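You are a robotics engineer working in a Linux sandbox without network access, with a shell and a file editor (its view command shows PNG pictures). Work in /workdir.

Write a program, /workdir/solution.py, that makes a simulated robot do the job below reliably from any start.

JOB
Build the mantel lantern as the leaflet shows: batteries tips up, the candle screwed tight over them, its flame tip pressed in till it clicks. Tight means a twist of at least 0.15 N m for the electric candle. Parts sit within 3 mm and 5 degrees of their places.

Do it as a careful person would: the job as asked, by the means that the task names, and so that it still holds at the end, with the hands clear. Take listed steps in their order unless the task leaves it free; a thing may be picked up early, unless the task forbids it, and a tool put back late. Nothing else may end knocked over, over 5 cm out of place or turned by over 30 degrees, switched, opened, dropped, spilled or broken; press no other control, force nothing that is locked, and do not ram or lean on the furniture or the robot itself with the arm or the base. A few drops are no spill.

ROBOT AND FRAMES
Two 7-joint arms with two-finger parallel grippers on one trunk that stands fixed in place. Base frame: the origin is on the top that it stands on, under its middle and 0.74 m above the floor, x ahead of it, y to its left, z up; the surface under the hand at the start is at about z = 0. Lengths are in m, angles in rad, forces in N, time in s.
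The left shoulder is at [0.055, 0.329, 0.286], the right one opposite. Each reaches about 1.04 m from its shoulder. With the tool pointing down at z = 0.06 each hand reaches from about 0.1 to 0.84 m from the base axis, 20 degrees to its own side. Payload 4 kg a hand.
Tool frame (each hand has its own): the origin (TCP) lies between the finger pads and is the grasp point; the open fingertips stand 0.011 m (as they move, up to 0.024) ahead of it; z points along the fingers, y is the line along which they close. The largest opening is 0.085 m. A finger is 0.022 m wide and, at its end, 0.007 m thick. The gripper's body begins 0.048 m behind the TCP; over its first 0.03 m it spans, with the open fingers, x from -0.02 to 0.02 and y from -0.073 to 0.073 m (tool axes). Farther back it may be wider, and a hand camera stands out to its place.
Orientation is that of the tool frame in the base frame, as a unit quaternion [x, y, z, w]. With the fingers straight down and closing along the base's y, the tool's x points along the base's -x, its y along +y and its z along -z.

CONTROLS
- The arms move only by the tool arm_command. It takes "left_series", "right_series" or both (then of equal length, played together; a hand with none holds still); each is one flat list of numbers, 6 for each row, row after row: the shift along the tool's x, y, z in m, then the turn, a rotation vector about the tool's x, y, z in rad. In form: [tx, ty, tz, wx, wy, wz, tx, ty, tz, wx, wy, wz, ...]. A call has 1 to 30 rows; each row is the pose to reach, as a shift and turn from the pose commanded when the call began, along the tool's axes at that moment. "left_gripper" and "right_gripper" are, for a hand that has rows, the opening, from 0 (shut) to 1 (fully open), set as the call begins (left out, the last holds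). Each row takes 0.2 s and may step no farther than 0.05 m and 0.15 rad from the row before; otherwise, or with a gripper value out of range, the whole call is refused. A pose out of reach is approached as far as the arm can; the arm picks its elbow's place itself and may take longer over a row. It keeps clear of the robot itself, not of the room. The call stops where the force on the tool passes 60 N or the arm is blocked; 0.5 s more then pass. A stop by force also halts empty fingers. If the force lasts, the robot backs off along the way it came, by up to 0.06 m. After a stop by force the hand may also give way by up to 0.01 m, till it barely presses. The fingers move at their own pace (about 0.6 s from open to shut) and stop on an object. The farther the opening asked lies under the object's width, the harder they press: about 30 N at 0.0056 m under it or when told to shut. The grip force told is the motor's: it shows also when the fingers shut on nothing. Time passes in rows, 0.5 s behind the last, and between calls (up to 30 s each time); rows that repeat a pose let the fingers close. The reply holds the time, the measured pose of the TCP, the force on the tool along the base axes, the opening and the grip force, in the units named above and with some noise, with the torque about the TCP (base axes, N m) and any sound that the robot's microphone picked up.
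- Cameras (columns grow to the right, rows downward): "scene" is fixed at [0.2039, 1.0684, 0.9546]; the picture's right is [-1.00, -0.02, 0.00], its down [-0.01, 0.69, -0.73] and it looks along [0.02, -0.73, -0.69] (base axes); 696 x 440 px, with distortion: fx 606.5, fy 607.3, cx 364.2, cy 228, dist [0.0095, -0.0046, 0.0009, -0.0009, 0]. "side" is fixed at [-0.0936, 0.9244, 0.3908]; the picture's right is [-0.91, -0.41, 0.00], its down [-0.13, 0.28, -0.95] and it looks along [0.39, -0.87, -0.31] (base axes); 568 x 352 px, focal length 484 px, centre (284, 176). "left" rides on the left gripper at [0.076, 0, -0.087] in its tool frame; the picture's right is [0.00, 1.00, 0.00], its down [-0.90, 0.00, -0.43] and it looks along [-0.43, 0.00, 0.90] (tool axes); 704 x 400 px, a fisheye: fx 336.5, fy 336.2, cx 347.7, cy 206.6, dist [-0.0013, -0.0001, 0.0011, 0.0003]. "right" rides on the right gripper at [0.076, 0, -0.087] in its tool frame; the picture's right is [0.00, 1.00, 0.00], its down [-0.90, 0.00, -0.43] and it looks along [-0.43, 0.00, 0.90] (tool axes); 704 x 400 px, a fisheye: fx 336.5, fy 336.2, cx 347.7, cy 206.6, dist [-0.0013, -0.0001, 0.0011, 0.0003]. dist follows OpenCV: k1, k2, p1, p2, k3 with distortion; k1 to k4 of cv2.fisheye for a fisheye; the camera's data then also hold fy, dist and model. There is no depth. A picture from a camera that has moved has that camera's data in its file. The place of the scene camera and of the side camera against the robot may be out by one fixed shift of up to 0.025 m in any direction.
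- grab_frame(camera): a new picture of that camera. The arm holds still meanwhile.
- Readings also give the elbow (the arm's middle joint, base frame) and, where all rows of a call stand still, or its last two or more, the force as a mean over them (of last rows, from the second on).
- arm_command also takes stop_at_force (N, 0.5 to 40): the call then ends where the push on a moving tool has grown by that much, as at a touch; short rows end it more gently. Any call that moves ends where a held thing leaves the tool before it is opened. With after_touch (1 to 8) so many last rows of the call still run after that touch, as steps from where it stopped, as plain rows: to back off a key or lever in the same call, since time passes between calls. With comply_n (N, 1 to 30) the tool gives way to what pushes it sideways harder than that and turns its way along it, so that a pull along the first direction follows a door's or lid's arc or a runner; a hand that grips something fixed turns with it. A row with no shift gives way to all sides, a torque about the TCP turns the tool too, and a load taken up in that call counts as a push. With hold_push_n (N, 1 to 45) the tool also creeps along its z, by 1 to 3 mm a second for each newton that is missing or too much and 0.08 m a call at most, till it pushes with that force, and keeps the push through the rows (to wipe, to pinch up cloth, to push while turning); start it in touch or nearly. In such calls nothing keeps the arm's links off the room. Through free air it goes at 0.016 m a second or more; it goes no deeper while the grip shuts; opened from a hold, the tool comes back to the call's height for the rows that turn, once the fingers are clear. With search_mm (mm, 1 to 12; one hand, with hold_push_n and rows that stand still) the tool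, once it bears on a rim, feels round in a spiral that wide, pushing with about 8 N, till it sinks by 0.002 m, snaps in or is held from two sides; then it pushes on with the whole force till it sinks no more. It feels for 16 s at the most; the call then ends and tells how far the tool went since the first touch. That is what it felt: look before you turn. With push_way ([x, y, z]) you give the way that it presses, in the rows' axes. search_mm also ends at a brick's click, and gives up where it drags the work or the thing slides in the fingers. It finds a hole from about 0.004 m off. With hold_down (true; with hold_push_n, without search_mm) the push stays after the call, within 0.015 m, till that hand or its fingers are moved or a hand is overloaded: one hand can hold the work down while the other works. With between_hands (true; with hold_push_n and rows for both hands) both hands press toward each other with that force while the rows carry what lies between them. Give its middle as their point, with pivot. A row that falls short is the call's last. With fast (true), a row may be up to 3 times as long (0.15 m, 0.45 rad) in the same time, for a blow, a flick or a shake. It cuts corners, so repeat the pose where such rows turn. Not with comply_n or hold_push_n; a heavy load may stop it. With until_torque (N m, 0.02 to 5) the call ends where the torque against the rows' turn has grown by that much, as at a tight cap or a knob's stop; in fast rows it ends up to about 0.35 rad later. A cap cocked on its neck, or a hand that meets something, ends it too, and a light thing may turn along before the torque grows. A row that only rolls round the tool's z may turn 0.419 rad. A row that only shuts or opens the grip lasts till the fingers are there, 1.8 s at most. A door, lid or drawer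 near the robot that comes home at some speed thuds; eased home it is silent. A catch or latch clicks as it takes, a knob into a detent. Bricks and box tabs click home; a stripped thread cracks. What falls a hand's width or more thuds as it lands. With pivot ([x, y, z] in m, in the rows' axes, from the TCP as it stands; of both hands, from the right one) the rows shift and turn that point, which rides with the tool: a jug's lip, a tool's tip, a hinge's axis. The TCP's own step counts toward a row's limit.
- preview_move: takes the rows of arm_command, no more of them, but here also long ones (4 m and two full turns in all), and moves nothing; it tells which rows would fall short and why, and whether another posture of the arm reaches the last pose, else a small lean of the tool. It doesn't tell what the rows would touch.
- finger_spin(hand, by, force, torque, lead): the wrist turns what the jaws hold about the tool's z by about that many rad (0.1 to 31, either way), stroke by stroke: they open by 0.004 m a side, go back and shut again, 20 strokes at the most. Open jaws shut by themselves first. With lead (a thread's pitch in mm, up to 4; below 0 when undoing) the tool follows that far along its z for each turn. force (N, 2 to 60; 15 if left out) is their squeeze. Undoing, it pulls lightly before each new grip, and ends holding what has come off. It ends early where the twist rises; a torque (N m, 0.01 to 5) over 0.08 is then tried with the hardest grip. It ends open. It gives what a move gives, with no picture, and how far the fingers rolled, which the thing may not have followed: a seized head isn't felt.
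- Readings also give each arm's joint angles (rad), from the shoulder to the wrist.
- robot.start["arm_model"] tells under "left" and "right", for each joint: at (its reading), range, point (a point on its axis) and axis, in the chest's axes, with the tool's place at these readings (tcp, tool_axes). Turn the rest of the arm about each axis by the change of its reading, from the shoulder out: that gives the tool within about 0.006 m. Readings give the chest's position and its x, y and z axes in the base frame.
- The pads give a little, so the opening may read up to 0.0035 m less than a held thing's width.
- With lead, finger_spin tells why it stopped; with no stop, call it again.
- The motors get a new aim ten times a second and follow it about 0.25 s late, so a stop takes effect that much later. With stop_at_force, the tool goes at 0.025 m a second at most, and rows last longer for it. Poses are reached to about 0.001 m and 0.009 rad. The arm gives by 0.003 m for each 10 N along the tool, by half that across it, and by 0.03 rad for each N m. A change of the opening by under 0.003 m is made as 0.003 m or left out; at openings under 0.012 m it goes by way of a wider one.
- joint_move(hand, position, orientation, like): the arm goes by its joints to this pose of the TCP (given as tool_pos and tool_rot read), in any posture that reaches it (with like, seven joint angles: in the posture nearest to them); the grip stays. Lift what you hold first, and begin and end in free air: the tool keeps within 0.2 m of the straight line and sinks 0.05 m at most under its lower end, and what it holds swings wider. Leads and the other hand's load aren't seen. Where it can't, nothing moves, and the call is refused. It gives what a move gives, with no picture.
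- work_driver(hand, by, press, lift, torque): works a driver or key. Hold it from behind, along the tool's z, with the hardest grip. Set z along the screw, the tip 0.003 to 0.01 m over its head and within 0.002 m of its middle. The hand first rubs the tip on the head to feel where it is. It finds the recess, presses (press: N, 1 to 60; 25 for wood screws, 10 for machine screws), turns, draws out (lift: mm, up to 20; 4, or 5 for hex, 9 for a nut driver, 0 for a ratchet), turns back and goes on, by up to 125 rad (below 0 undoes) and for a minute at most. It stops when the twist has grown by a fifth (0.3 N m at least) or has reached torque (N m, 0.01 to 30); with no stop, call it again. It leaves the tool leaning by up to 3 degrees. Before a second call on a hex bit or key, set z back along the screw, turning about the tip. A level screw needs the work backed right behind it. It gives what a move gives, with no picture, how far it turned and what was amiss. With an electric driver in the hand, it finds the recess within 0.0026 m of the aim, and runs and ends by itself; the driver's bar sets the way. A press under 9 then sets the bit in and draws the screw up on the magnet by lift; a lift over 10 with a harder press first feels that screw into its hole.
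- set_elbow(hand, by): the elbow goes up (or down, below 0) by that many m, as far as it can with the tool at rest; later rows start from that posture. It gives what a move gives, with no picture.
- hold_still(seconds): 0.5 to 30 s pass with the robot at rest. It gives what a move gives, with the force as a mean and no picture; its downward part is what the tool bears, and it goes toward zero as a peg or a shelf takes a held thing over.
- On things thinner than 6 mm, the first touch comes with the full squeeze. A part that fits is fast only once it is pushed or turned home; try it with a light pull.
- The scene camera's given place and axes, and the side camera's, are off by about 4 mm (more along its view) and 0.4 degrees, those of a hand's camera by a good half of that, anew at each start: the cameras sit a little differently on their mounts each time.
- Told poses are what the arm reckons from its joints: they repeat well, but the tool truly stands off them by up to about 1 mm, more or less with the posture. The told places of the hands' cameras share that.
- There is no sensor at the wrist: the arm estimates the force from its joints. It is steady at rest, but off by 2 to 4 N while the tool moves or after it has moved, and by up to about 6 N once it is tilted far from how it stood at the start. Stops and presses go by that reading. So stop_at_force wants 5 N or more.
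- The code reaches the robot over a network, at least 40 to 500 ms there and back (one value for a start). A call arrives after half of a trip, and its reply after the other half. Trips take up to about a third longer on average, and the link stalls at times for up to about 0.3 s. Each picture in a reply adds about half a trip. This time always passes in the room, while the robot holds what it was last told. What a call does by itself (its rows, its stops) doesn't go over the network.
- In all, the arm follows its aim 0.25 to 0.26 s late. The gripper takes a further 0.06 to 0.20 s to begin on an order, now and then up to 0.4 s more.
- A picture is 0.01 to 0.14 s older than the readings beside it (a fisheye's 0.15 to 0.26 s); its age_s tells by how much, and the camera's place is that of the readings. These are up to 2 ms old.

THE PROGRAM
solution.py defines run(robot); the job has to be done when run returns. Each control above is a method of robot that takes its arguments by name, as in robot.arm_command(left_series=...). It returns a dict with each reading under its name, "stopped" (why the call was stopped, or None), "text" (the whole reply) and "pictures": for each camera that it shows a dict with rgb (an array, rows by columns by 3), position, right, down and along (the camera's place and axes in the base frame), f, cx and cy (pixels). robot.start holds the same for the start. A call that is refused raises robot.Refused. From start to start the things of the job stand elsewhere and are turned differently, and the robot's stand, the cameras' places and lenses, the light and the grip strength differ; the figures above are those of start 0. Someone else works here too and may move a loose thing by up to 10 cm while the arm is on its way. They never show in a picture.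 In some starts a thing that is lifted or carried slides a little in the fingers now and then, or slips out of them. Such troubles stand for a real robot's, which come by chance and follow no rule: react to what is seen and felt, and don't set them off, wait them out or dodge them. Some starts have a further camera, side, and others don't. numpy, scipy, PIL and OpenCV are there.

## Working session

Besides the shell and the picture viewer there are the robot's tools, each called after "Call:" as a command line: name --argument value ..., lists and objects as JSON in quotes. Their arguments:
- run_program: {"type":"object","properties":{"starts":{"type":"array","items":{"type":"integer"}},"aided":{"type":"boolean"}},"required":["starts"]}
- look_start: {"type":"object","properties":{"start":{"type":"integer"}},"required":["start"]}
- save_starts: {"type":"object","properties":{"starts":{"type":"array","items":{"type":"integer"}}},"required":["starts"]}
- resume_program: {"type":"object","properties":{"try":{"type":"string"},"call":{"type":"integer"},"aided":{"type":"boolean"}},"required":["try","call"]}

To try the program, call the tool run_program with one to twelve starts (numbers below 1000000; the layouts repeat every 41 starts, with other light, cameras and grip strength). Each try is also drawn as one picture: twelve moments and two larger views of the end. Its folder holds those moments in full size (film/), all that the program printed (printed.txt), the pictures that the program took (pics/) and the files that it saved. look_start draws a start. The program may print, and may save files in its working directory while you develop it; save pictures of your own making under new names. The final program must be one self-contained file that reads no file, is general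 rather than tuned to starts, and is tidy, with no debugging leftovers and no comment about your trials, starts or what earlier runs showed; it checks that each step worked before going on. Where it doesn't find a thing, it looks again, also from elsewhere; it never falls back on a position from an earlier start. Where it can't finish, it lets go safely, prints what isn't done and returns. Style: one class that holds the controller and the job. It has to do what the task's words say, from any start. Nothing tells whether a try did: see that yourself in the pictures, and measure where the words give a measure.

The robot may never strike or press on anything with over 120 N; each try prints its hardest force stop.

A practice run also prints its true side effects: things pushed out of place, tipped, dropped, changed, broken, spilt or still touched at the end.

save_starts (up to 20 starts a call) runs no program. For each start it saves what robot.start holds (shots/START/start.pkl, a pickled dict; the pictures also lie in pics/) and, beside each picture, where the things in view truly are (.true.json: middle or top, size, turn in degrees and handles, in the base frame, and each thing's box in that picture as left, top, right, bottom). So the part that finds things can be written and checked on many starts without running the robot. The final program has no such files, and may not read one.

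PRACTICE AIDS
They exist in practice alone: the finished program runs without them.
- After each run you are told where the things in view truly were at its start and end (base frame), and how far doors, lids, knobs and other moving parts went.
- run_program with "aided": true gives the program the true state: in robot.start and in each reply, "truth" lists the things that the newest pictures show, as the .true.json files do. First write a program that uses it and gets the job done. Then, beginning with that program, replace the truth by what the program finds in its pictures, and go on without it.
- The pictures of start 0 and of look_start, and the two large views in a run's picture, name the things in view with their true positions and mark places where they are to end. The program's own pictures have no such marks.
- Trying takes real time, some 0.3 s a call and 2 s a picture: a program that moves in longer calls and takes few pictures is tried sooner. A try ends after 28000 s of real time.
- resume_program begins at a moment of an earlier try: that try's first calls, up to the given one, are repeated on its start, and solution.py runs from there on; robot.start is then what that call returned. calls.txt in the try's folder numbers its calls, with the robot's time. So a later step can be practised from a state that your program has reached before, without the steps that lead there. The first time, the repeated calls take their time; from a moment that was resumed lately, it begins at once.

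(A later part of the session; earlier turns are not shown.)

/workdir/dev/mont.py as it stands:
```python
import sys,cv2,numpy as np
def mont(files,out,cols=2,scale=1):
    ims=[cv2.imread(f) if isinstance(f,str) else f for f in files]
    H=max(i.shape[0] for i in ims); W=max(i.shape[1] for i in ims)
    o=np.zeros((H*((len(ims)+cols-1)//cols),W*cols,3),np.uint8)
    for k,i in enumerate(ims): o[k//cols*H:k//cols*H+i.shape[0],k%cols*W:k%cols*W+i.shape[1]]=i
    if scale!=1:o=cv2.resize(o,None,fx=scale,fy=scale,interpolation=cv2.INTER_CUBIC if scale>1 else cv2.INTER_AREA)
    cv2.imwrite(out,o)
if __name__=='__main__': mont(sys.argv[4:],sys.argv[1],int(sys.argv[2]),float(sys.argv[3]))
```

```bash
cd /workdir; cat src/00_head.py src/20_pictures.py
```

```text
"""Builds the mantel lantern: two batteries, candle, flame tip, chimney and roof onto the foot.

Every part is a body of revolution.  Its pose is (base, axis): the middle of its lower end and the
way from there to its upper end.  Lengths are in m, angles in rad, all in the robot's base frame.
"""
import contextlib
import itertools
import math

import cv2
import numpy as np
from scipy.spatial import cKDTree
from scipy.spatial.transform import Rotation

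HANDS = ("left", "right")
UP = np.array([0.0, 0.0, 1.0])
FULL_OPEN = 0.085
PLAY = 0.012                                       # how much wider than a part the fingers go round it
CAMERA_AT = np.array([0.076, 0.0, -0.087])         # in the tool frame
CAMERA_AXES = Rotation.from_euler("YZ", [-0.446, math.pi / 2]).as_matrix()
STEPS = ["battery 1", "battery 2", "candle", "flame", "chimney", "roof"]
TABLE_MIDDLE, TABLE_SPAN = (0.42, 0.0), 0.62       # the square that the arms can reach

# Each part's section (radius, height along its axis), and the corners of it that show as edges.
SECTION = {kind: (np.array(corners) / 1000, edges) for kind, (corners, edges) in {
    "foot": ([(0, 0), (56, 0), (56, 9.5), (35.8, 18), (35.8, 28), (33.3, 28), (30.4, 25), (30.4, 18), (18, 18),
              (18, 46), (17.05, 48.6), (0, 48.6)], (1, 2, 3, 4, 5, 8, 10)),
    "battery": ([(0, 0), (6.8, 0), (6.8, 33.2), (6.8, 47), (0, 47)], (1, 2, 3)),
    "candle": ([(0, 50), (18.5, 50), (18.5, 0), (22.9, 0), (22.8, 75.5), (4.1, 74.3), (4, 65), (0, 65)], (2, 3, 4, 5)),
    "flame": ([(0, 0), (3.8, 0), (3.8, 12), (6.8, 12), (7.2, 20), (6.5, 28), (4, 37), (0.5, 45), (0, 45)], (1, 3)),
    "chimney": ([(26, 0), (29.3, 0), (29.3, 135), (26, 135)], (1, 2, 3)),
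    "roof": ([(0, 0), (25, 0), (25, 8), (36, 8), (36, 10.7), (5, 30), (5, 33), (10.8, 33), (10.8, 47.3),
              (0, 47.3)], (4, 7, 8)),
}.items()}
LENGTH = {"foot": 0.05, "battery": 0.05, "candle": 0.076, "flame": 0.045, "chimney": 0.135, "roof": 0.05}
# Cylinders (radius, from, to along the axis) that stand for each part as an obstacle.
SOLID = {
    "foot": [(0.056, 0, 0.012), (0.047, 0, 0.017), (0.036, 0, 0.028), (0.018, 0, 0.05)],
    "battery": [(0.007, 0, 0.05)],
    "candle": [(0.023, 0, 0.076)],
    "flame": [(0.004, 0, 0.045), (0.007, 0.012, 0.034)],
    "chimney": [(0.0295, 0, 0.135)],
    "roof": [(0.025, 0, 0.025), (0.036, 0.008, 0.018), (0.011, 0, 0.05)],
}
# How each part is gripped: its width, the pinch's height on it, the fingertips' reach past the pinch, the best lean.
GRIP = {"battery": (0.014, 0.041, 0.006, 0.0), "candle": (0.046, 0.052, 0.012, 0.9),
        "flame": (0.0143, 0.023, 0.006, 1.45), "chimney": (0.0586, 0.114, 0.012, 0.0),
        "roof": (0.022, 0.042, 0.011, 0.0)}
# Heights of each part's lower end: above all that it goes over, where its fit begins, and in its seat.
SEAT = {"battery": (0.075, 0.0495, 0.02), "candle": (0.078, 0.0495, 0.024), "flame": (0.104, 0.096, 0.0845),
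        "chimney": (0.142, 0.028, 0.02), "roof": (0.165, 0.155, 0.146)}
PROUD = {"battery": 0.022, "flame": 0.008, "roof": 0.006}      # how high these may stand and still be pressed home
BELOW = {"battery": "foot", "candle": "foot", "flame": "candle", "chimney": "foot", "roof": "chimney"}
TIGHT, SCREWED_DOWN = 0.27, 0.02                   # the candle's twist in N m, and its height then
BORE_OFFSET, BORE_RADIUS, BORE_TOP = 0.0086, 0.0073, 0.0488
# Colours, told against the table's wood; "free" is space through which some view sees that wood.
FREE, WOOD, DARK, HOLE, PALE, CREAM, BLUE, ORANGE, BRASS, DULL = range(10)
# What each part looks like: a colour with the rings (radius, height) that have it.
LOOKS = {
    "foot": [(DARK, [(0.048, 0.012)]), (DULL, [(0.016, 0.047)]), (WOOD, [(0.07, 0)]), (DARK, [(0.033, 0.026)])],
    "battery": [(BLUE, [(0, 0.008), (0, 0.022)]), (PALE, [(0, 0.045)]), (FREE, [(0.018, 0.012), (0.018, 0.04)])],
    "candle": [(CREAM, [(0.021, 0.005), (0.021, 0.038), (0.021, 0.071)]), (FREE, [(0.04, 0.01), (0.04, 0.066)]),
               (FREE, [(0.021, -0.009), (0.021, 0.085)])],
    "candle upright": [(CREAM, [(0.02, 0.076)]), (CREAM, [(0.011, 0.076)]), (FREE, [(0.033, 0.076)]),
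                       (FREE, [(0.04, 0.01)])],
    "candle upside down": [(CREAM, [(0.0207, 0)]), (HOLE, [(0.01, 0)]), (FREE, [(0.033, 0)]), (FREE, [(0.04, 0.066)])],
    "flame": [(ORANGE, [(0, 0.018), (0, 0.026), (0, 0.033)]), (PALE, [(0, 0.005)]), (FREE, [(0.015, 0.022)])],
    "chimney": [(DULL, [(0.024, 0.015)]), (DULL, [(0.024, 0.07)]), (DULL, [(0.026, 0.13)]),
                (FREE, [(0.042, 0.01), (0.042, 0.07), (0.042, 0.13)]), (FREE, [(0.025, 0.15)])],
    "roof": [(DARK, [(0.028, 0.015)]), (BRASS, [(0.005, 0.045)]), (WOOD, [(0.05, 0)])],
}


class Setback(Exception):
    """A step did not go as planned and has to be tried anew."""


def unit(v):
    v = np.asarray(v, float)
    return v / (np.linalg.norm(v, axis=-1, keepdims=True) + 1e-12)


def level(angle):
    """The level direction at this angle from the base's x."""
    return np.stack([np.cos(angle), np.sin(angle), 0 * np.asarray(angle)], -1)


def turned(vector):
    return Rotation.from_rotvec(vector).as_matrix()


def ramp(value, none, full):
    return np.clip((value - none) / (full - none), 0, 1)


def kind_of(name):
    return name.split()[0]


def middle_of(name, pose):
    return pose[0] + pose[1] * LENGTH[kind_of(name)] / 2


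def end_for_end(name, pose):
    return pose[0] + pose[1] * LENGTH[kind_of(name)], -pose[1]


def width_of(load):
    """How wide a held part is between the fingers; it may be pinched end to end."""
    kind = kind_of(load[0])
    return LENGTH[kind] if abs(load[2][1]) > 0.7 else GRIP[kind][0]


def other_than(hand):
    return HANDS[hand == "left"]


def across(axis):
    """Two directions square to the axis and to each other."""
    first = unit(np.cross(axis, UP) if abs(axis[2]) < 0.9 else np.cross([0, 1.0, 0], axis))
    return first, np.cross(axis, first)


def hand_axes(axis, side, lean):
    """Tool axes that point down a part's axis, with the camera to one side, leaning away from it."""
    sin, cos = np.sin(lean)[..., None], np.cos(lean)[..., None]
    x, z = cos * side + sin * axis, sin * side - cos * axis
    return np.stack([x, np.cross(z, x), z], -1)



    # ------------------------------------------------------------------ pictures

    def look(self, hand):
        """A new view through a hand's camera."""
        self.move(hand, rest=1)
        view = self.read_picture(hand, self.send("grab_frame", camera=hand)["pictures"][hand])
        if "leaflet" in self.room:
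            self.cover_leaflet(view)
        self.notice_gone(view)
        self.dump(view)
        return view

    def read_picture(self, hand, picture):
        """A view: the picture with its camera, its colours against the wood, and the pixels that count."""
        axes = Rotation.from_matrix(np.column_stack([picture["right"], picture["down"], picture["along"]])).as_matrix()
        rgb = picture["rgb"].astype(np.float32)
        view = {"hand": hand, "eye": np.array(picture["position"], float), "axes": axes, "tool": self.pose(hand),
                "focal": np.array([picture["f"], picture["fy"]]), "centre": np.array([picture["cx"], picture["cy"]]),
                "bend": np.r_[picture["dist"][::-1], 1], "image": cv2.GaussianBlur(rgb, (0, 0), 0.7)}
        if hand not in self.rays:
            flat = (np.dstack(np.indices(rgb.shape[:2])[::-1]) - view["centre"]) / view["focal"]
            angle = bent = np.linalg.norm(flat, axis=2, keepdims=True)
            for _ in range(5):
                angle = bent / np.polyval(view["bend"], angle ** 2)
            self.rays[hand] = np.dstack([unit(flat) * np.sin(angle), np.cos(angle)]).astype(np.float32)
        logs = np.log(cv2.GaussianBlur(rgb, (0, 0), 0.8) + 4)
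        tones = np.dstack([logs.mean(2), logs[..., 0] - logs[..., 1], logs[..., 2] - logs[..., 1]])
        view["range"] = self.free_range(view)
        view["plain"] = np.isinf(view["range"])
        wood = view["plain"] & (tones[..., 1] > 0.1) & (tones[..., 2] < -0.22) & (tones[..., 0] > 3.9)
        if wood.mean() > 0.08 or hand not in self.wood:
            self.wood[hand] = np.median(tones[wood], axis=0) if wood.any() else np.array([4.8, 0.23, -0.34])
        view["light"] = tones[..., 0] - self.wood[hand][0]
        view["blue"] = 2 * ramp((tones - self.wood[hand]) @ [0, -1, 1], 0.68, 0.92) - 1
        view["colours"] = self.colours(*(tones - self.wood[hand]).transpose(2, 0, 1))
        return view

    @staticmethod
    def colours(light, red, blue):
        """How well each pixel fits each colour, from its log ratios to the wood."""
        brown = ramp(np.abs(blue), 0.16, 0.1) * ramp(red, -0.12, -0.07)
        bleached = ramp(blue, 0.1, 0.16) * ramp(red, -0.06, -0.12) * ramp(blue, 0.48, 0.38)
        layers = {FREE: brown * ramp(light, -1.1, -0.8), WOOD: brown * ramp(light, -0.4, -0.2),
                  DARK: brown * ramp(light, -0.12, -0.35), HOLE: ramp(light, -0.5, -1.0),
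                  PALE: bleached * ramp(blue, 0.12, 0.22) * ramp(light, -0.5, -0.25),
                  CREAM: bleached * ramp(blue, 0.3, 0.23) * ramp(light, -0.1, 0.25),
                  BLUE: ramp(blue, 0.25, 0.45) * ramp(light, 0, -0.3),
                  ORANGE: ramp(blue, -0.15, -0.35) * ramp(red, 0.03, 0.09),
                  BRASS: ramp(blue, -0.13, -0.28) * ramp(red, 0.12, 0.06),
                  DULL: ramp(blue, 0.06, 0.14) * ramp(red, -0.04, -0.1) * ramp(light, -0.9, -0.6)}
        return np.dstack([layers[k] for k in sorted(layers)]).astype(np.float16)

    def camera(self, view, mount=None):
        mount = self.mount[view["hand"]] if mount is None else mount
        return view["eye"] + view["axes"] @ mount[:3], view["axes"] @ turned(mount[3:])

    def project(self, view, points, mount=None):
        eye, axes = self.camera(view, mount)
        local = (points - eye) @ axes
        out = np.hypot(local[..., :1], local[..., 1:2]) + 1e-12
        angle = np.arctan2(out, local[..., 2:])
        return view["centre"] + view["focal"] * local[..., :2] * (angle * np.polyval(view["bend"], angle ** 2) / out)

    def pixels(self, view, points, plain=False):
        """Row and column of each point in a view, and whether it shows; if asked, before a plain background."""
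        spots = np.rint(self.project(view, points)).astype(int)
        inside = np.clip(spots, 3, np.array(view["plain"].shape[::-1]) - 4)
        index = inside[..., 1], inside[..., 0]
        shown = view["plain"][index] if plain else view["range"][index] > np.linalg.norm(points - view["eye"], axis=-1)
        return index, (spots == inside).all(-1) & shown

    def ball_range(self, view, centres, radii):
        """For each pixel, how far away the nearest of these balls is that covers it."""
        eye, axes = self.camera(view)
        local = (centres - eye) @ axes
        nearest = np.full(view["image"].shape[:2], np.inf)
        for way, far, radius in zip(unit(local).astype(np.float32), np.linalg.norm(local, axis=1), radii):
            if far > 1.05 * radius and way[2] > -0.2:
                cover = self.rays[view["hand"]] @ way > math.sqrt(1 - (radius / far) ** 2)
                nearest[cover] = np.minimum(nearest[cover], far)
        return nearest

    def free_range(self, view):
        """How far each pixel sees: up to the robot's fixed members; not at all by its hands or off the lens's circle."""
        hand, other = view["hand"], other_than(view["hand"])
        place, axes = view["tool"]
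        opening = self.opening(hand)
        tip, half = self.finger_reach(opening), opening / 2
        centres, radii = self.body_balls(other, self.joints(other)[None], self.opening(other))
        hidden = np.isfinite(self.ball_range(view, centres[0], radii)).astype(np.uint8)
        pad = 0.012, [(half - 0.001, tip + 0.001), (half + 0.009, tip + 0.001), (half + 0.016, tip - 0.04),
                      (half, tip - 0.04)]
        links = 0.014, [(half - 0.001, tip - 0.039), (half + 0.028, tip - 0.042), (0.068, -0.066), (0, -0.066),
                        (0, -0.048)]
        for (width, corners), sign in itertools.product((pad, links), (-1, 1)):
            points = np.array([(x, sign * y, z) for x in (-width, width) for y, z in corners])
            points = (points + np.linspace(0, 1, 4)[:, None, None] * (np.roll(points, 1, 0) - points)).reshape(-1, 3)
            outline = self.project(view, place + points @ axes.T)
            cv2.fillConvexPoly(hidden, cv2.convexHull(np.rint(outline).astype(np.int32)), 1)
        fixed = np.array([(*(base + along * axis), radius) for base, axis, radius, low, high in self.robot_cylinders()
                          for along in np.arange(low + 0.01, high, 0.5 * radius + 0.007)])
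        clear = (hidden == 0) & (self.rays[hand][..., 2] > 0.5)
        return np.where(clear, self.ball_range(view, fixed[:, :3], fixed[:, 3]), 0)

    def cover_leaflet(self, view):
        """Takes the leaflet's drawings out of the pixels whose colours count."""
        eye, axes = self.camera(view)
        normals, offsets = self.room["leaflet"]
        slope = self.rays[view["hand"]] @ (normals @ axes).T.astype(np.float32)
        with np.errstate(divide="ignore", invalid="ignore"):
            far = (offsets - normals @ eye).astype(np.float32) / slope
        view["plain"] &= np.where(slope < 0, far, 0).max(2) > np.where(slope > 0, far, 9).min(2)

    # ------------------------------------------------------------------ finding things

    def evidence(self, views, points, unseen=0.12):
        """The colours that the views agree on at these points; a point in no view has a little of each."""
        total, weight = np.zeros(points.shape[:-1] + (DULL + 1,), np.float32), np.zeros(points.shape[:-1])
        free = np.zeros(points.shape[:-1])
        for view in views:
            index, shown = self.pixels(view, points, plain=True)
            colours = view["colours"][index].astype(np.float32)
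            share = shown / ((points - view["eye"]) ** 2).sum(-1)
            total += colours * share[..., None]
            weight += share
            free = np.maximum(free, colours[..., FREE] * shown)
        mean = total / (weight[..., None] + 1e-9)
        mean[..., FREE] = free
        mean[weight == 0] = unseen
        return mean

    def match(self, views, pattern, angles, centre, span, step):
        """Scores a pattern of coloured points over a grid on the table; gives places, best scores and best angles."""
        rim = int(max(np.hypot(*points[:, :2].T).max() for _, points in pattern) / step) + 2
        size = 2 * int(span / step) + 1
        line = (np.arange(size + 2 * rim) - rim - size // 2) * step
        grid = np.dstack(np.meshgrid(centre[0] + line, centre[1] + line, indexing="ij"))
        layers = {}
        for height in {round(z, 3) for _, points in pattern for z in points[:, 2]}:
            colours = self.evidence(views, np.dstack([grid, np.full(grid.shape[:2], height)]))
            layers.update({(height, colour): colours[..., colour].copy() for colour, _ in pattern})
        best, best_angle = np.zeros((size, size)), np.zeros((size, size))
        for angle in angles:
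            score = 1.0
            for colour, points in pattern:
                cells = np.rint(points @ turned(angle * UP)[:2].T / step).astype(int) + rim
                score = score * (0.01 + sum(layers[round(z, 3), colour][i:i + size, j:j + size]
                                            for (i, j), z in zip(cells, points[:, 2])) / len(points))
            best_angle[score > best] = angle
            best = np.maximum(best, score)
        return grid[rim:-rim, rim:-rim], best ** (1 / len(pattern)), best_angle

    @staticmethod
    def pattern_of(kind, base, axis):
        """A part's coloured points; of a part that lies, only two of each ring, on its upper side."""
        first, second = across(axis)
        angles = np.arange(8) * math.pi / 4 if abs(axis[2]) > 0.7 else np.array([-0.7, 0.7 - math.pi])
        ring = np.outer(np.cos(angles), first) + np.outer(np.sin(angles), second)
        looks = LOOKS.get(kind + ("", " upright", " upside down")[int(axis[2] / 0.7)], LOOKS[kind])
        return [(colour, np.vstack([base + height * axis + radius * ring[:len(ring) if radius else 1]
                                    for radius, height in rings])) for colour, rings in looks]

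    def likeness(self, views, name, pose):
        """From 0 to 1, how well the views' colours agree with a part at this pose."""
        shares = [0.01 + self.evidence(views, points, 0.5)[:, colour].mean()
                  for colour, points in self.pattern_of(kind_of(name), *pose)]
        return np.prod(shares) ** (1 / len(shares))

    def candidates(self, views, kind, centre, span, step):
        """The likeliest poses of a kind of part on the table, as (score, base, axis), the best first."""
        length, radius, found = LENGTH[kind], SECTION[kind][0][:, 0].max(), []
        upright, lying = (np.zeros(3), UP), (np.array([-length / 2, 0, radius]), level(0.0))
        rests = {"battery": [(1, *upright), (0.85, *lying), (0.8, length * UP, -UP)],
                 "candle": [(1, *lying), (0.8, *upright), (0.8, length * UP, -UP)],
                 "flame": [(1, *lying)], "chimney": [(1, *upright), (0.8, *lying)]}.get(kind, [(1, *upright)])
        for odds, base, axis in rests:
            angles = [0.0] if axis[2] else np.radians(np.arange(0, 360, 10))
            places, scores, angles = self.match(views, self.pattern_of(kind, base, axis), angles, centre, span, step)
            scores = odds * cv2.GaussianBlur(scores, (0, 0), 0.7) * self.on_table(places, 0.8 * radius)
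            for _ in range(3):
                top = np.unravel_index(scores.argmax(), scores.shape)
                turn = turned(angles[top] * UP)
                found.append((scores[top], np.r_[places[top], 0] + turn @ base, turn @ axis))
                scores[np.linalg.norm(places - places[top], axis=2) < 0.4 * length] = 0
        return sorted(found, key=lambda item: -item[0])

    def on_table(self, places, margin):
        points = np.dstack([places, np.full(places.shape[:2], 0.03)])
        return np.all([(points @ normals.T - offsets).max(-1) > margin - 0.012
                       for name, (normals, offsets) in self.room.items() if name != "block"], axis=0)

    @staticmethod
    def box(place, angle, faces):
        """A convex solid from its faces (normal, offset) in its own frame."""
        normals = np.array([normal for normal, _ in faces], float) @ turned(angle * UP).T
        return normals, np.array([offset for _, offset in faces]) + normals[:, :2] @ place

    def peak(self, *search):
        """The best score of a match, with its place and angle."""
        places, scores, angles = self.match(*search)
        top = np.unravel_index(scores.argmax(), scores.shape)
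        return scores[top], places[top], angles[top]

    def best_match(self, views, pattern, centre, span, step):
        """A pattern's score, place and angle, first roughly and then finely."""
        _, centre, angle = self.peak(views, pattern, np.radians(np.arange(0, 360, 6)), centre, span, step)
        return self.peak(views, pattern, angle + np.radians(np.arange(-6, 6.1, 1.5)), centre, 2 * step, step / 2)

    def find_leaflet(self, views):
        """Enters the leaflet as an obstacle and gives the way from its face to its back."""
        def face(xs, zs, ahead):
            return np.array([(x, -0.0965 + 0.51 * z - ahead, z) for x in xs for z in zs])

        width, heights = np.linspace(-0.195, 0.195, 7), (0.015, 0.07, 0.14, 0.22)
        pattern = [(PALE, face(width, heights[:1], 0)), (PALE, face(width, heights[1:], 0)),
                   (FREE, face(width, [0], 0.012)), (FREE, face(width, [0], 0.14))]
        for end in (-1, 1):
            pattern += [(FREE, face([end * 0.225], heights[:3], 0)), (PALE, face([end * 0.2], heights[:3], 0))]
        score, place, angle = self.best_match(views, pattern, (0.45, 0), 0.5, 0.01)
        if score < 0.4:
            return None
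        self.room["leaflet"] = self.box(place, angle, [((1, 0, 0), 0.218), ((-1, 0, 0), 0.218), ((0, 0, 1), 0.272),
                                                       ((0, 1, 0), 0.1), ((0, -0.891, 0.454), 0.093), ((0, 0, -1), 0)])
        return level(angle + math.pi / 2)

    def find_boards(self, views, back):
        """Enters the boards round the table as obstacles; behind the leaflet stands the room's wall."""
        line = np.arange(-1.5, 1.5, 0.01)
        grid = np.dstack(np.meshgrid(line, line, indexing="ij"))
        free, board = (self.evidence(views, np.dstack([grid, np.full(grid.shape[:2], z)]))[..., colour]
                       for z, colour in ((0, FREE), (0.06, DULL)))
        free, board = (ramp(layer, 0.3, 0.8) for layer in (free, board))
        lengths = []
        for degrees in range(360):
            spin = cv2.getRotationMatrix2D((150, 150), -degrees, 1)
            near, far = (cv2.warpAffine(layer, spin, layer.shape) for layer in (free, board))
            edge = (near[154:-4] + near[155:-3]) / 2 * (1 - near[157:-1]) * (far[157:-1] + far[158:]) / 2
            lengths.append(0.01 * edge.sum(1))
        lengths = np.array(lengths)
        first = lengths.max(1).reshape(4, 90).sum(0).argmax()
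        for degrees in range(first, 360, 90):
            way, offset = level(math.radians(degrees)), 0.06 + 0.01 * lengths[degrees].argmax()
            if back is not None and way @ back > 0.7 and lengths[degrees].max() > 0.1:
                self.room["wall"] = self.convex([-way], [-offset - 0.02])
            if lengths[degrees].max() > 0.15:
                self.room[f"board {degrees // 90}"] = self.convex([-way, UP], [-offset, 0.17])

    def find_block(self, views, centre, span):
        """Enters the parts block, known by its three holes, as an obstacle; the foot's bores must not pass for them."""
        holes = [np.array([[x, 0, 0.018]]) for x in (-0.045, 0, 0.05)]
        ring = level(np.arange(6) * math.pi / 3)
        rough = list(zip((HOLE, HOLE, DARK), holes)) + [(WOOD, hole + 0.016 * ring) for hole in holes]
        fine = [(colour, hole + radius * ring)
                for hole, radii in zip(holes, ((0.004, 0.012), (0.004, 0.012), (0.0015, 0.008)))
                for colour, radius in zip((HOLE, WOOD), radii)]
        angles = np.radians(np.arange(0, 360, 2))
        centre = self.peak(views, rough, angles[::2], centre, span, 0.004)[1]
        score, place, angle = max((self.peak([view], fine, angles, centre, 0.056, 0.002) for view in views),
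                                  key=lambda item: item[0])
        self.note("block", score, place, angle)
        on_foot = "foot" in self.parts and self.on_lantern(np.r_[place, 0], 0.06)
        if score > (0.78 if self.block else 0.5) and not on_foot:
            self.enter_block(place, angle)

    def enter_block(self, place, angle):
        self.block = np.r_[place, 0], angle
        self.room["block"] = self.box(place, angle, [((1, 0, 0), 0.076), ((-1, 0, 0), 0.076), ((0, 1, 0), 0.026),
                                                     ((0, -1, 0), 0.026), ((0, 0, 1), 0.019)])
```

```bash
cd /workdir; cat dev/zv.py; grep -n -v "view " runs/040_start192/log.txt | sed -n '/flame/,$p' | cut -c1-170 | head -70; cat src/50_looking.py | sed -n 120,243p
```

```text
# python3 dev/zv.py size cols height span run:views... : zoom on the lantern axis at a height (m), span in m; believed state after the fit (next view's state)
from mock import *
from solution import *
from mont import mont
size,cols,height,span=int(sys.argv[1]),int(sys.argv[2]),float(sys.argv[3]),float(sys.argv[4]); ims=[]
for a in sys.argv[5:]:
  run,ks=a.split(':')
  for k in ks.split(','):
    b,v=replay(run,int(k)); f=b.parts['foot'][0]; P=f+height*UP; c=b.project(v,P); n=int(span/np.linalg.norm(v['eye']-P)*336); s=size/n
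    im=cv2.resize(cv2.getRectSubPix(np.ascontiguousarray(np.clip(v['image']*1.3,0,255)[...,::-1].astype(np.uint8)),(n,n),tuple(map(float,c))),(size,size),interpolation=cv2.INTER_CUBIC)
    def dots(P,col):
        for q in b.project(v,P): cv2.circle(im,tuple(np.round((q-c)*s+size/2-.5).astype(int)),0,col,-1)
    for name,p in b.things().items(): dots(b.contour(v,name,*p)[0],(0,255,0))
    if b.bore_angle is not None and 'candle' not in b.seated:
        for sg in (1,-1): dots(f+BORE_TOP*UP+sg*BORE_OFFSET*level(b.bore_angle)+BORE_RADIUS*level(np.arange(30)*math.pi/15),(0,0,255))
    cv2.putText(im,run[-2:]+':'+k+v['hand'][0],(3,12),0,.4,(0,255,255)); ims.append(im)
mont(ims,'v/a.png',cols,1)
10:[35] refit flame [ 0.2553 -0.1984  0.0072  0.4126 -0.9109  0.    ] 0.675 1.01
11:[35] refit candle [ 0.0592  0.0942  0.0229 -0.8122  0.5834  0.    ] 0.6099 0.9082
12:[35] refit candle [-0.002   0.1377  0.0229  0.8124 -0.5831  0.    ] 0.6716 0.8969
13:[35] refit candle [ 0.0283  0.1157  0.0229 -0.8061  0.5917  0.    ] 0.4113 0.722
14:[35] refit candle [-0.0278  0.156   0.0229  0.8082 -0.589   0.    ] 0.4565 0.7713
15:[35] refit candle [ 0.0772  0.0822  0.0229 -0.8131  0.5822  0.    ] 0.4626 0.7261
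16:[35] refit candle [ 0.0083  0.1306  0.0229  0.8113 -0.5846  0.    ] 0.5264 0.7701
17:[35] refit battery 2 [ 0.1178  0.168  -0.      0.      0.      1.    ] 0.7639 0.9887
18:[35] refit battery 2 [ 0.4085  0.263  -0.      0.      0.      1.    ] 0.7816 0.7057
19:[35] refit battery 1 [ 0.4085  0.263  -0.      0.      0.      1.    ] 0.7814 0.7057
20:[35] block 0.8264 [0.242 0.038] 4.7124
22:[67] refit foot [ 0.221  -0.3469 -0.0006  0.      0.      1.    ] 0.7706 1.0
27:[82] calibrated left [ 0.0021 -0.0021 -0.0017 -0.0035  0.003   0.0016] [ 0.2177 -0.3472 -0.      0.      0.      1.    ] [0.7687 0.7336 0.6889 0.7104 0.7377]
28:[82] bores 103.5
30:[91] refit foot [ 0.2162 -0.3418  0.0004  0.      0.      1.    ] 0.7044 0.9815
35:[106] calibrated right [ 0.0006  0.0016  0.0002 -0.0041 -0.0012 -0.0007] [ 0.2179 -0.3445  0.      0.      0.      1.    ] [0.7109 0.6926 0.6453 0.6521 0.6978]
36:[106] bores 104.0
37:[106] plan battery 1 3.7797 left [ 0.  0. -1.] [ 0.1045 -0.9945  0.    ]
39:[124] block 0.2551 [0.3845 0.321 ] 5.8992
40:[124] refit battery 1 [ 0.4087  0.2626 -0.      0.      0.      1.    ] 0.6357 0.7696
42:[127] block 0.2813 [0.4367 0.2946] 4.1888
43:[127] refit battery 1 [0.4088 0.2625 0.     0.     0.     1.    ] 0.6407 0.7605
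44:[130] grasp [-0.0001 -0.0001  0.0002]
45:[151] watcher right [ 0.0548 -0.2046  0.1421] 3.1995 0.0558 -0.9336 0.0
48:[154] register foot right [ 0.0002  0.001  -0.0002] 0.6612 246
49:[154] register foot left [-0.0003 -0.0013 -0.0001] 0.6672 250
50:[154] measure battery 1 [-0.0004 -0.      0.0003] [-0.0108 -0.0017 -0.9999] 0.6881 0.6887 0.6885 [ 0.2172 -0.3455 -0.    ] 0.6661
51:[161] lower battery 1 0.0535 [ 0.2155 -0.3374  0.0538] None [-0.5 -0.9  0. ]
54:[163] register foot right [0.0009 0.0019 0.0001] 0.6491 241
55:[163] register foot left [ 0.0008 -0.0002 -0.0001] 0.6122 220
56:[163] measure battery 1 [-0.0004  0.      0.0008] [-0.018  -0.0014 -0.9998] 0.6839 0.6853 0.6857 [ 0.2176 -0.3456  0.    ] 0.6319
57:[168] lower battery 1 0.0425 [ 0.2155 -0.3373  0.0429] None [-1.6 -0.1  0.3]
58:[170] lower battery 1 0.017 [ 0.2154 -0.3374  0.019 ] None [-0.4  1.7  4. ]
61:[175] register foot right [0.0004 0.0019 0.0001] 0.6407 240
62:[175] register foot left [ 0.0003 -0.0002 -0.0002] 0.6164 239
63:[175] blue height 0.021
64:[175] inspect battery 1 [-0.0001  0.0003 -0.0005] [-0.0012 -0.0021  1.    ] 0.6632 0.6631
65:[175] plan battery 2 4.1771 right [ 0.7071  0.     -0.7071] [-0.9135  0.4067  0.    ]
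67:[193] block 0.2931 [0.0578 0.044 ] 1.6406
68:[193] refit battery 2 [ 0.1187  0.169  -0.      0.      0.      1.    ] 0.6787 0.6306
70:[195] block 0.3829 [0.0767 0.119 ] 5.6898
71:[195] refit battery 2 [ 0.1188  0.169  -0.      0.      0.      1.    ] 0.6364 0.2025
72:[199] grasp [-0.0005 -0.0007  0.0002]
73:[202] !! arm_command None stopped in row 3 (right hand): the held thing left the tool; the commanded pose is now the measured one
74:[202] Setback: the battery 2 slipped out of the fingers
75:[202] !! joint_move None stopped (right hand): the held thing left the tool; the commanded pose is now the measured one
79:[228] refit battery 2 [ 0.1324  0.1614 -0.      0.      0.      1.    ] 0.805 0.9122
80:[228] block 0.8035 [0.24  0.034] 4.7473
81:[228] plan battery 2 4.2081 right [ 0.7071  0.     -0.7071] [-0.9135  0.4067  0.    ]
83:[238] block 0.2836 [0.0424 0.1414] 4.9916
84:[238] refit battery 2 [ 0.1318  0.163  -0.      0.      0.      1.    ] 0.6707 0.6987
86:[243] block 0.2938 [0.0718 0.121 ] 5.6549
87:[243] refit battery 2 [ 0.132   0.1628 -0.      0.      0.      1.    ] 0.6161 0.1961
88:[247] grasp [-0.0004 -0.0003 -0.0004]
89:[264] watcher left [0.1715 0.099  0.2779] 3.2111 0.1254 0.9613 0.0
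92:[266] register foot left [-0.0002 -0.0005  0.    ] 0.7119 249
93:[266] register foot right [0.0009 0.001  0.0001] 0.6224 54
94:[266] measure battery 2 [-0.0017  0.0004  0.0012] [ 0.7185 -0.0017 -0.6955] 0.7722 0.779 0.7728 [ 0.2181 -0.3452  0.0003] 0.6974
95:[271] lower battery 2 0.0535 [ 0.2197 -0.3537  0.0539] None [-1.2  0.   0.7]
98:[273] register foot left [-0.0004 -0.0011 -0.0003] 0.671 233
99:[273] register foot right [ 0.0005  0.0004 -0.    ] 0.6148 72
100:[273] measure battery 2 [-0.0005 -0.0002  0.0008] [ 0.721  -0.0009 -0.6929] 0.6733 0.6767 0.6765 [ 0.2181 -0.345   0.0002] 0.6611
101:[280] lower battery 2 0.0425 [ 0.2201 -0.3538  0.0428] None [ 0.  -1.3 -0.3]
102:[282] lower battery 2 0.026 [ 0.2205 -0.3536  0.0256] None [ 0.8 -1.7  0.8]
105:[286] register foot left [-0.0003 -0.0012 -0.0002] 0.6796 232
106:[286] register foot right [ 0.0002  0.0005 -0.0001] 0.6879 133
107:[286] blue height 0.02
108:[286] inspect battery 2 [ 0.0007  0.     -0.0005] [-0.0056 -0.0016  1.    ] 0.7284 0.7242
109:[286] plan candle 1.7014 right [ 0.9063  0.     -0.4226] [-0.1802 -0.251  -0.9511]
111:[308] block 0.2896 [0.104  0.0897] 3.0369
        stops = ((0.24, 0), (0.11, 0), (0.11, 1), (0.11, 2), (0.24, 2))
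        first = hand_axes(UP, level(angles), leans)
        places = np.stack([self.parts["foot"][0] + 0.02 * UP - far * first[:, :, 2] for far, _ in stops], 1)
        axes = np.stack([first @ turned(roll * math.pi / 2 * UP) for _, roll in stops], 1)
        self.move(hand, opening=0.06)
        views = []
        for place, turn in zip(*self.go_to_best(hand, places, axes, 2 * leans)):
            self.reach(hand, place, turn, within=0.01)
            views.append(self.look(hand))
            if len(views) == 1:
                self.confirm("foot", views)
        self.fit_mount(hand, views)

    def fit_mount(self, hand, views):
        """Fits the camera's mount, the foot and its bores; the foot's seeming shift with the roll is a first guess."""
        seeming = [self.fit([self.resting("foot", self.parts["foot"], 0.005)], [view], ["foot"])[0] for view in views]
        rows = np.vstack([strength * np.c_[np.eye(2), -view["tool"][1][:2, :2], pose[0][:2]]
                          for view, (pose, strength) in zip(views, seeming)])
        place, shift = np.linalg.lstsq(rows[:, :4], rows[:, 4], rcond=None)[0].reshape(2, 2)
        self.mount[hand][:3] += shift @ CAMERA_AXES[:2]
        pose = self.fit([self.resting("foot", (np.r_[place, 0], UP), 0.005)], views, calibrate=True)[0][0]
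        strengths = [self.strength(view, *(a[None] for a in self.contour(view, "foot", *pose))).mean()
                     for view in views]
        self.note("calibrated", hand, self.mount[hand], pose, np.array(strengths))
        if min(strengths) < 0.45:
            self.mount[hand] = np.zeros(6)
            raise Setback("the views of the foot do not agree")
        self.calibrated.add(hand)
        self.enter("foot", pose)
        self.find_bores(views)
        self.note("bores", math.degrees(self.bore_angle))

    def in_fingers(self, hand, shift, turn, slide=0.0, aside=0.0004):
        """What to fit for a held part: it may have slid and turned between the pads, but hardly across them."""
        (name, base, axis), (place, axes) = self.held[hand], self.pose(hand)
        pose = place + axes @ (base * [1, 0, 1]) + slide, axes @ unit(axis * [1, 0, 1])
        lever, tipping = middle_of(name, pose) - place - 0.015 * axes[:, 2], np.cross(axes[:, 1], pose[1])
        return name, pose, np.array([np.r_[shift * axes[:, 0], 0, 0, 0], np.r_[shift * axes[:, 2], 0, 0, 0],
                                     turn * np.r_[np.cross(axes[:, 1], lever), axes[:, 1]],
                                     np.r_[aside * axes[:, 1], 0, 0, 0],
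                                     (0.02 if name == "flame" else 0.003) * np.r_[np.cross(tipping, lever), tipping]])

    def look_jointly(self, hand, name, twice=False):
        """A part of the lantern through the other hand's camera, if asked from two sides, and through this one's.

        The other hand's views are shifted to agree on that part's place."""
        other = other_than(hand)
        views = [self.look(other)]
        if twice and self.post_watcher(hand, np.array([self.joints(hand)] * 2), self.pose(hand)[0][2], anew=True):
            views.append(self.look(other))
        views.append(self.look(hand))
        places = []
        for view in views:
            pose, strength = self.fit([self.resting(name, self.parts[name], 0.003)], [view], [name])[0]
            shown = strength > 0.52 and len(self.contour(view, name, *pose)[0]) > 35
            places.append(pose[0] if shown else np.full(3, np.nan))
            self.note("register", name, view["hand"], pose[0] - self.parts[name][0], strength, len(self.contour(view, name, *pose)[0]))
        if any(np.linalg.norm(place - places[-1]) < 0.008 for place in places[:-1]):
            self.enter(name, (places[-1], UP))
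        else:
            self.confirm("foot", views)
        for view, place in zip(views[:-1], places):
            if np.linalg.norm(self.parts[name][0] - place) < 0.008:
                view["eye"] += self.parts[name][0] - place
        return views

    def measure(self, hand, twice):
        """Fits the held part and what it goes onto in the same views; gives the place of its seat.

        Where the other hand has looked from two sides, its views alone decide, also across the pads."""
        name = self.held[hand][0]
        below, blue = BELOW[kind_of(name)], kind_of(name) == "battery"
        views, (place, axes) = self.look_jointly(hand, below, twice), self.pose(hand)
        watched, aside = views[:-1], 0.0004
        if len(watched) > 1:
            views, aside = watched, 0.002
        target, before = self.resting(below, self.parts[below], 0.001), self.things()[name]
        fits = [self.fit([target, self.in_fingers(hand, 0.001, 0.02, 0, aside)], views),
                self.fit([target, self.in_fingers(hand, 0.005, 0.1, 0, aside)], views, [name])]
        if blue or max(fit[1][1] for fit in fits) < 0.58:
            _, pose, modes = self.in_fingers(hand, 0.007 if blue else 0.012, 0)
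            amounts = (self.scan_blue(name, pose, watched, modes[:2]) if blue
                       else self.scan(name, pose, views, modes[:2], 2000))
            slid = self.in_fingers(hand, 0.0025, 0.09, amounts @ modes[:2, :3], aside)
            fits.append(self.fit([target, slid], views, [name]))
        merits = np.array([fit[1][1] - 0.025 * k for k, fit in enumerate(fits)])
        if blue:
            merits += 0.3 * self.blue_cover(watched, *np.swapaxes([fit[1][0] for fit in fits], 0, 1))
        (under, _), ((base, axis), _) = fits[merits.argmax()]
        self.note("measure", name, (base - before[0]) @ axes, axis @ axes, *(fit[1][1] for fit in fits), under[0], fits[0][0][1])
        if name == "candle" and self.candle_reversed(views, base, axis):
            base, axis = end_for_end(name, (base, axis))
        self.held[hand] = name, (base - place) @ axes, axis @ axes
        self.enter(below, under)
        if np.linalg.norm(base - before[0]) > 0.008 or axis @ before[1] < 0.99:
            raise Setback(f"the {name} does not sit in the fingers as it did")
        return self.seat_of(name)

    def inspect(self, hand, name, least=0.4):
        """Measures a part that should stand upright in its seat, with edges at least this strong; gives its height."""
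        def stands(pose):
            return np.linalg.norm((middle_of(name, pose) - self.seat_of(name))[:2]) < 0.0035 and pose[1][2] > 0.995

        below = BELOW[kind_of(name)]
        views = self.look_jointly(hand, below)
        assumed = np.r_[self.seat_of(name)[:2], self.parts[name][0][2]], UP
        if kind_of(name) == "battery":                        # its blue tells how far it stands out of the bore
            bases = self.seat_of(name) + np.arange(0, 0.028, 0.001)[:, None] * UP
            covers = np.array([self.blue_cover([view], bases, 0 * bases + UP, -1) for view in views])
            assumed = bases[(covers - 12 * bases[:, 2]).argmax(1).max()], UP
            self.note("blue height", assumed[0][2])
        target, modes = self.resting(below, self.parts[below], 0.001), np.diag([0.001, 0.001, 0.002, 0.01, 0.01, 0])[:5]
        near = self.fit([target, (name, assumed, modes)], views)
        far = self.fit([target, (name, assumed, 3 * modes)], views, [name])
        credible = stands(far[1][0]) or near[1][1] < 0.56 and kind_of(name) != "battery"    # not its neighbour
        (under, _), (pose, strength) = far if credible and far[1][1] > near[1][1] + 0.03 else near
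        self.enter(below, under)
        self.note("inspect", name, pose[0] - self.seat_of(name), pose[1], near[1][1], far[1][1])
        self.enter(name, pose if strength > least else None)
        if strength <= least or not stands(pose):
            self.seated = [other for other in self.seated if other != name]
            raise Setback(f"the {name} does not stand in its seat")
        self.parts[name] = np.r_[middle_of(name, pose)[:2], assumed[0][2]], UP
        return pose[0][2]
```

```bash
cd /workdir; grep -n -v "view " runs/040_start192/log.txt | sed -n '/plan flame/,$p' | cut -c1-150 | grep -v "block\|register" | head -50; python3 dev/zv.py 300 4 0.11 0.12 040_start192:52,53,54,55,56,57,58,59,60,68,69,74 2>&1 | tail -n 3
```

```text
151:[462] plan flame 5.2398 left [ 0.9976  0.     -0.0698] [-0. -0. -1.]
154:[475] refit flame [ 0.2573 -0.2006  0.0072  0.4171 -0.9089  0.    ] 0.742 1.01
157:[478] refit flame [ 0.2577 -0.2006  0.0072  0.4125 -0.911   0.    ] 0.7185 1.0044
158:[483] grasp [ 0.0005 -0.0002 -0.0015]
159:[504] watcher right [ 0.2046 -0.0548  0.1566] 1.8934 0.125 -0.9877 0.0
164:[506] measure flame [-0.0001 -0.0005  0.0001] [ 0.9959  0.006  -0.0897] 0.7579 0.7563 [ 0.2162 -0.3479  0.02  ] 0.7522
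165:[512] lower flame 0.1 [ 0.2157 -0.3471  0.0998] None [-3.6 -2.2  0.8]
170:[514] refit foot [ 0.2155 -0.3445  0.      0.      0.      1.    ] 0.5983 0.5001
171:[514] measure flame [-0.0008  0.0005 -0.0009] [ 0.9959  0.0019 -0.09  ] 0.7318 0.7329 [ 0.2158 -0.3474  0.02  ] 0.697
172:[520] lower flame 0.089 [ 0.2161 -0.3461  0.0961] stopped in row 7 (left hand): the force on the tool changed by as much as was asked; the command
174:[533] watcher right [-0.0548 -0.2046  0.1525] 1.8255 0.171 1.0 0.0
180:[535] refit foot [ 0.2159 -0.3443  0.0001  0.      0.      1.    ] 0.6086 0.6058
181:[535] measure flame [-0.0017  0.0009  0.0093] [ 0.9674 -0.0057 -0.253 ] 0.4337 0.6972 [ 0.2163 -0.3468  0.02  ] 0.649
182:[535] Setback: the flame does not sit in the fingers as it did
183:[552] watcher right [ 0.2046 -0.0548  0.1566] 2.0775 0.1235 -0.9877 0.0
188:[554] measure flame [ 0.0023 -0.0012 -0.0091] [ 0.9933 -0.0015 -0.1154] 0.5602 0.7806 [ 0.2159 -0.3474  0.02  ] 0.7245
189:[554] Setback: the flame does not sit in the fingers as it did
190:[561] watcher right [ 0.2046 -0.0548  0.1566] 1.8522 0.1211 -0.9877 0.0
195:[563] measure flame [ 0.     -0.0002 -0.0003] [ 0.994   0.0053 -0.1092] 0.7318 0.7307 [ 0.216  -0.3474  0.02  ] 0.7256
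196:[569] lower flame 0.1 [ 0.2161 -0.3473  0.1006] None [-1.5 -2.8  0.5]
201:[572] refit foot [ 0.215  -0.3445 -0.0001  0.      0.      1.    ] 0.5642 0.4895
202:[572] measure flame [-0.0002  0.0002 -0.0004] [ 0.9947  0.0036 -0.1023] 0.7278 0.7271 [ 0.2148 -0.3477  0.02  ] 0.6197
203:[578] lower flame 0.089 [ 0.2146 -0.3465  0.0982] stopped in row 8 (left hand): the force on the tool changed by as much as was asked; the command
205:[584] watcher right [-0.0715 -0.2669  0.18  ] 2.0649 0.2165 1.0 0.0
211:[587] refit foot [ 0.2161 -0.3441 -0.      0.      0.      1.    ] 0.6042 0.6319
212:[587] measure flame [-0.0028  0.0006  0.0089] [ 0.9631  0.0001 -0.269 ] 0.4544 0.6859 [ 0.216  -0.3474  0.02  ] 0.6517
213:[587] Setback: the flame does not sit in the fingers as it did
214:[597] watcher right [ 0.1808 -0.0484  0.2006] 2.3077 0.1093 -0.9877 0.0
219:[600] measure flame [-0.0003 -0.0011 -0.0048] [ 0.9946  0.0155 -0.1028] 0.6266 0.756 [ 0.2162 -0.3475  0.02  ] 0.7473
220:[600] Setback: the flame does not sit in the fingers as it did
221:[607] watcher right [ 0.1808 -0.0484  0.2006] 2.0494 0.1125 -0.9876 0.0
226:[609] measure flame [ 0.0001  0.0001 -0.0001] [ 0.9949  0.0158 -0.0998] 0.7573 0.76 [ 0.2162 -0.3478  0.02  ] 0.7199
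227:[615] lower flame 0.1 [ 0.2155 -0.3483  0.0995] None [-3.2 -2.3  1.1]
232:[617] refit foot [ 0.2159 -0.3451  0.0001  0.      0.      1.    ] 0.5789 0.3873
233:[617] measure flame [ 0.001   0.0006 -0.0009] [ 0.9964 -0.0039 -0.0845] 0.7431 0.7435 [ 0.216  -0.3485  0.02  ] 0.6679
234:[624] lower flame 0.089 [ 0.2159 -0.3488  0.0941] stopped in row 9 (left hand): the force on the tool changed by as much as was asked; the command
236:[637] watcher right [-0.0548 -0.2046  0.1531] 2.0933 0.1723 1.0 0.0
242:[639] refit foot [ 0.2161 -0.3446  0.0001  0.      0.      1.    ] 0.5977 0.6196
243:[639] measure flame [-0.001   0.0001  0.0004] [ 0.9964 -0.0001 -0.0853] 0.6385 0.6512 [ 0.2162 -0.3476  0.02  ] 0.643
244:[646] lower flame 0.089 [ 0.2158 -0.3482  0.0892] None [-1.4 -5.9  1.5]
249:[651] refit foot [ 0.2164 -0.3437 -0.      0.      0.      1.    ] 0.6324 0.5324
250:[651] inspect flame [-0.0002  0.0005  0.0014] [-0.0007  0.0003  1.    ] 0.7093 0.7305
251:[672] watcher right [-0.2605 -0.2605  0.2324] 3.0117 0.0959 0.9659 0.0
256:[674] inspect flame [0.0001 0.0004 0.0004] [-0.0005 -0.0031  1.    ] 0.7221 0.7224
257:[682] !! arm_command snap None
258:[682] press 0.004 [-0.0001  0.0001 -0.0001] [0.2, -0.6, 2.4] snap
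263:[685] inspect flame [ 0.0001  0.0003 -0.0005] [-0.0016 -0.002   1.    ] 0.7234 0.7241
264:[685] plan chimney 2.015 right [-0.2588  0.     -0.9659] [ 0.6691 -0.7431  0.    ]
267:[699] refit chimney [ 0.3613 -0.2589 -0.      0.      0.      1.    ] 0.6041 0.8496
270:[702] refit chimney [ 0.3613 -0.2592 -0.0001  0.      0.      1.    ] 0.583 0.8029
```

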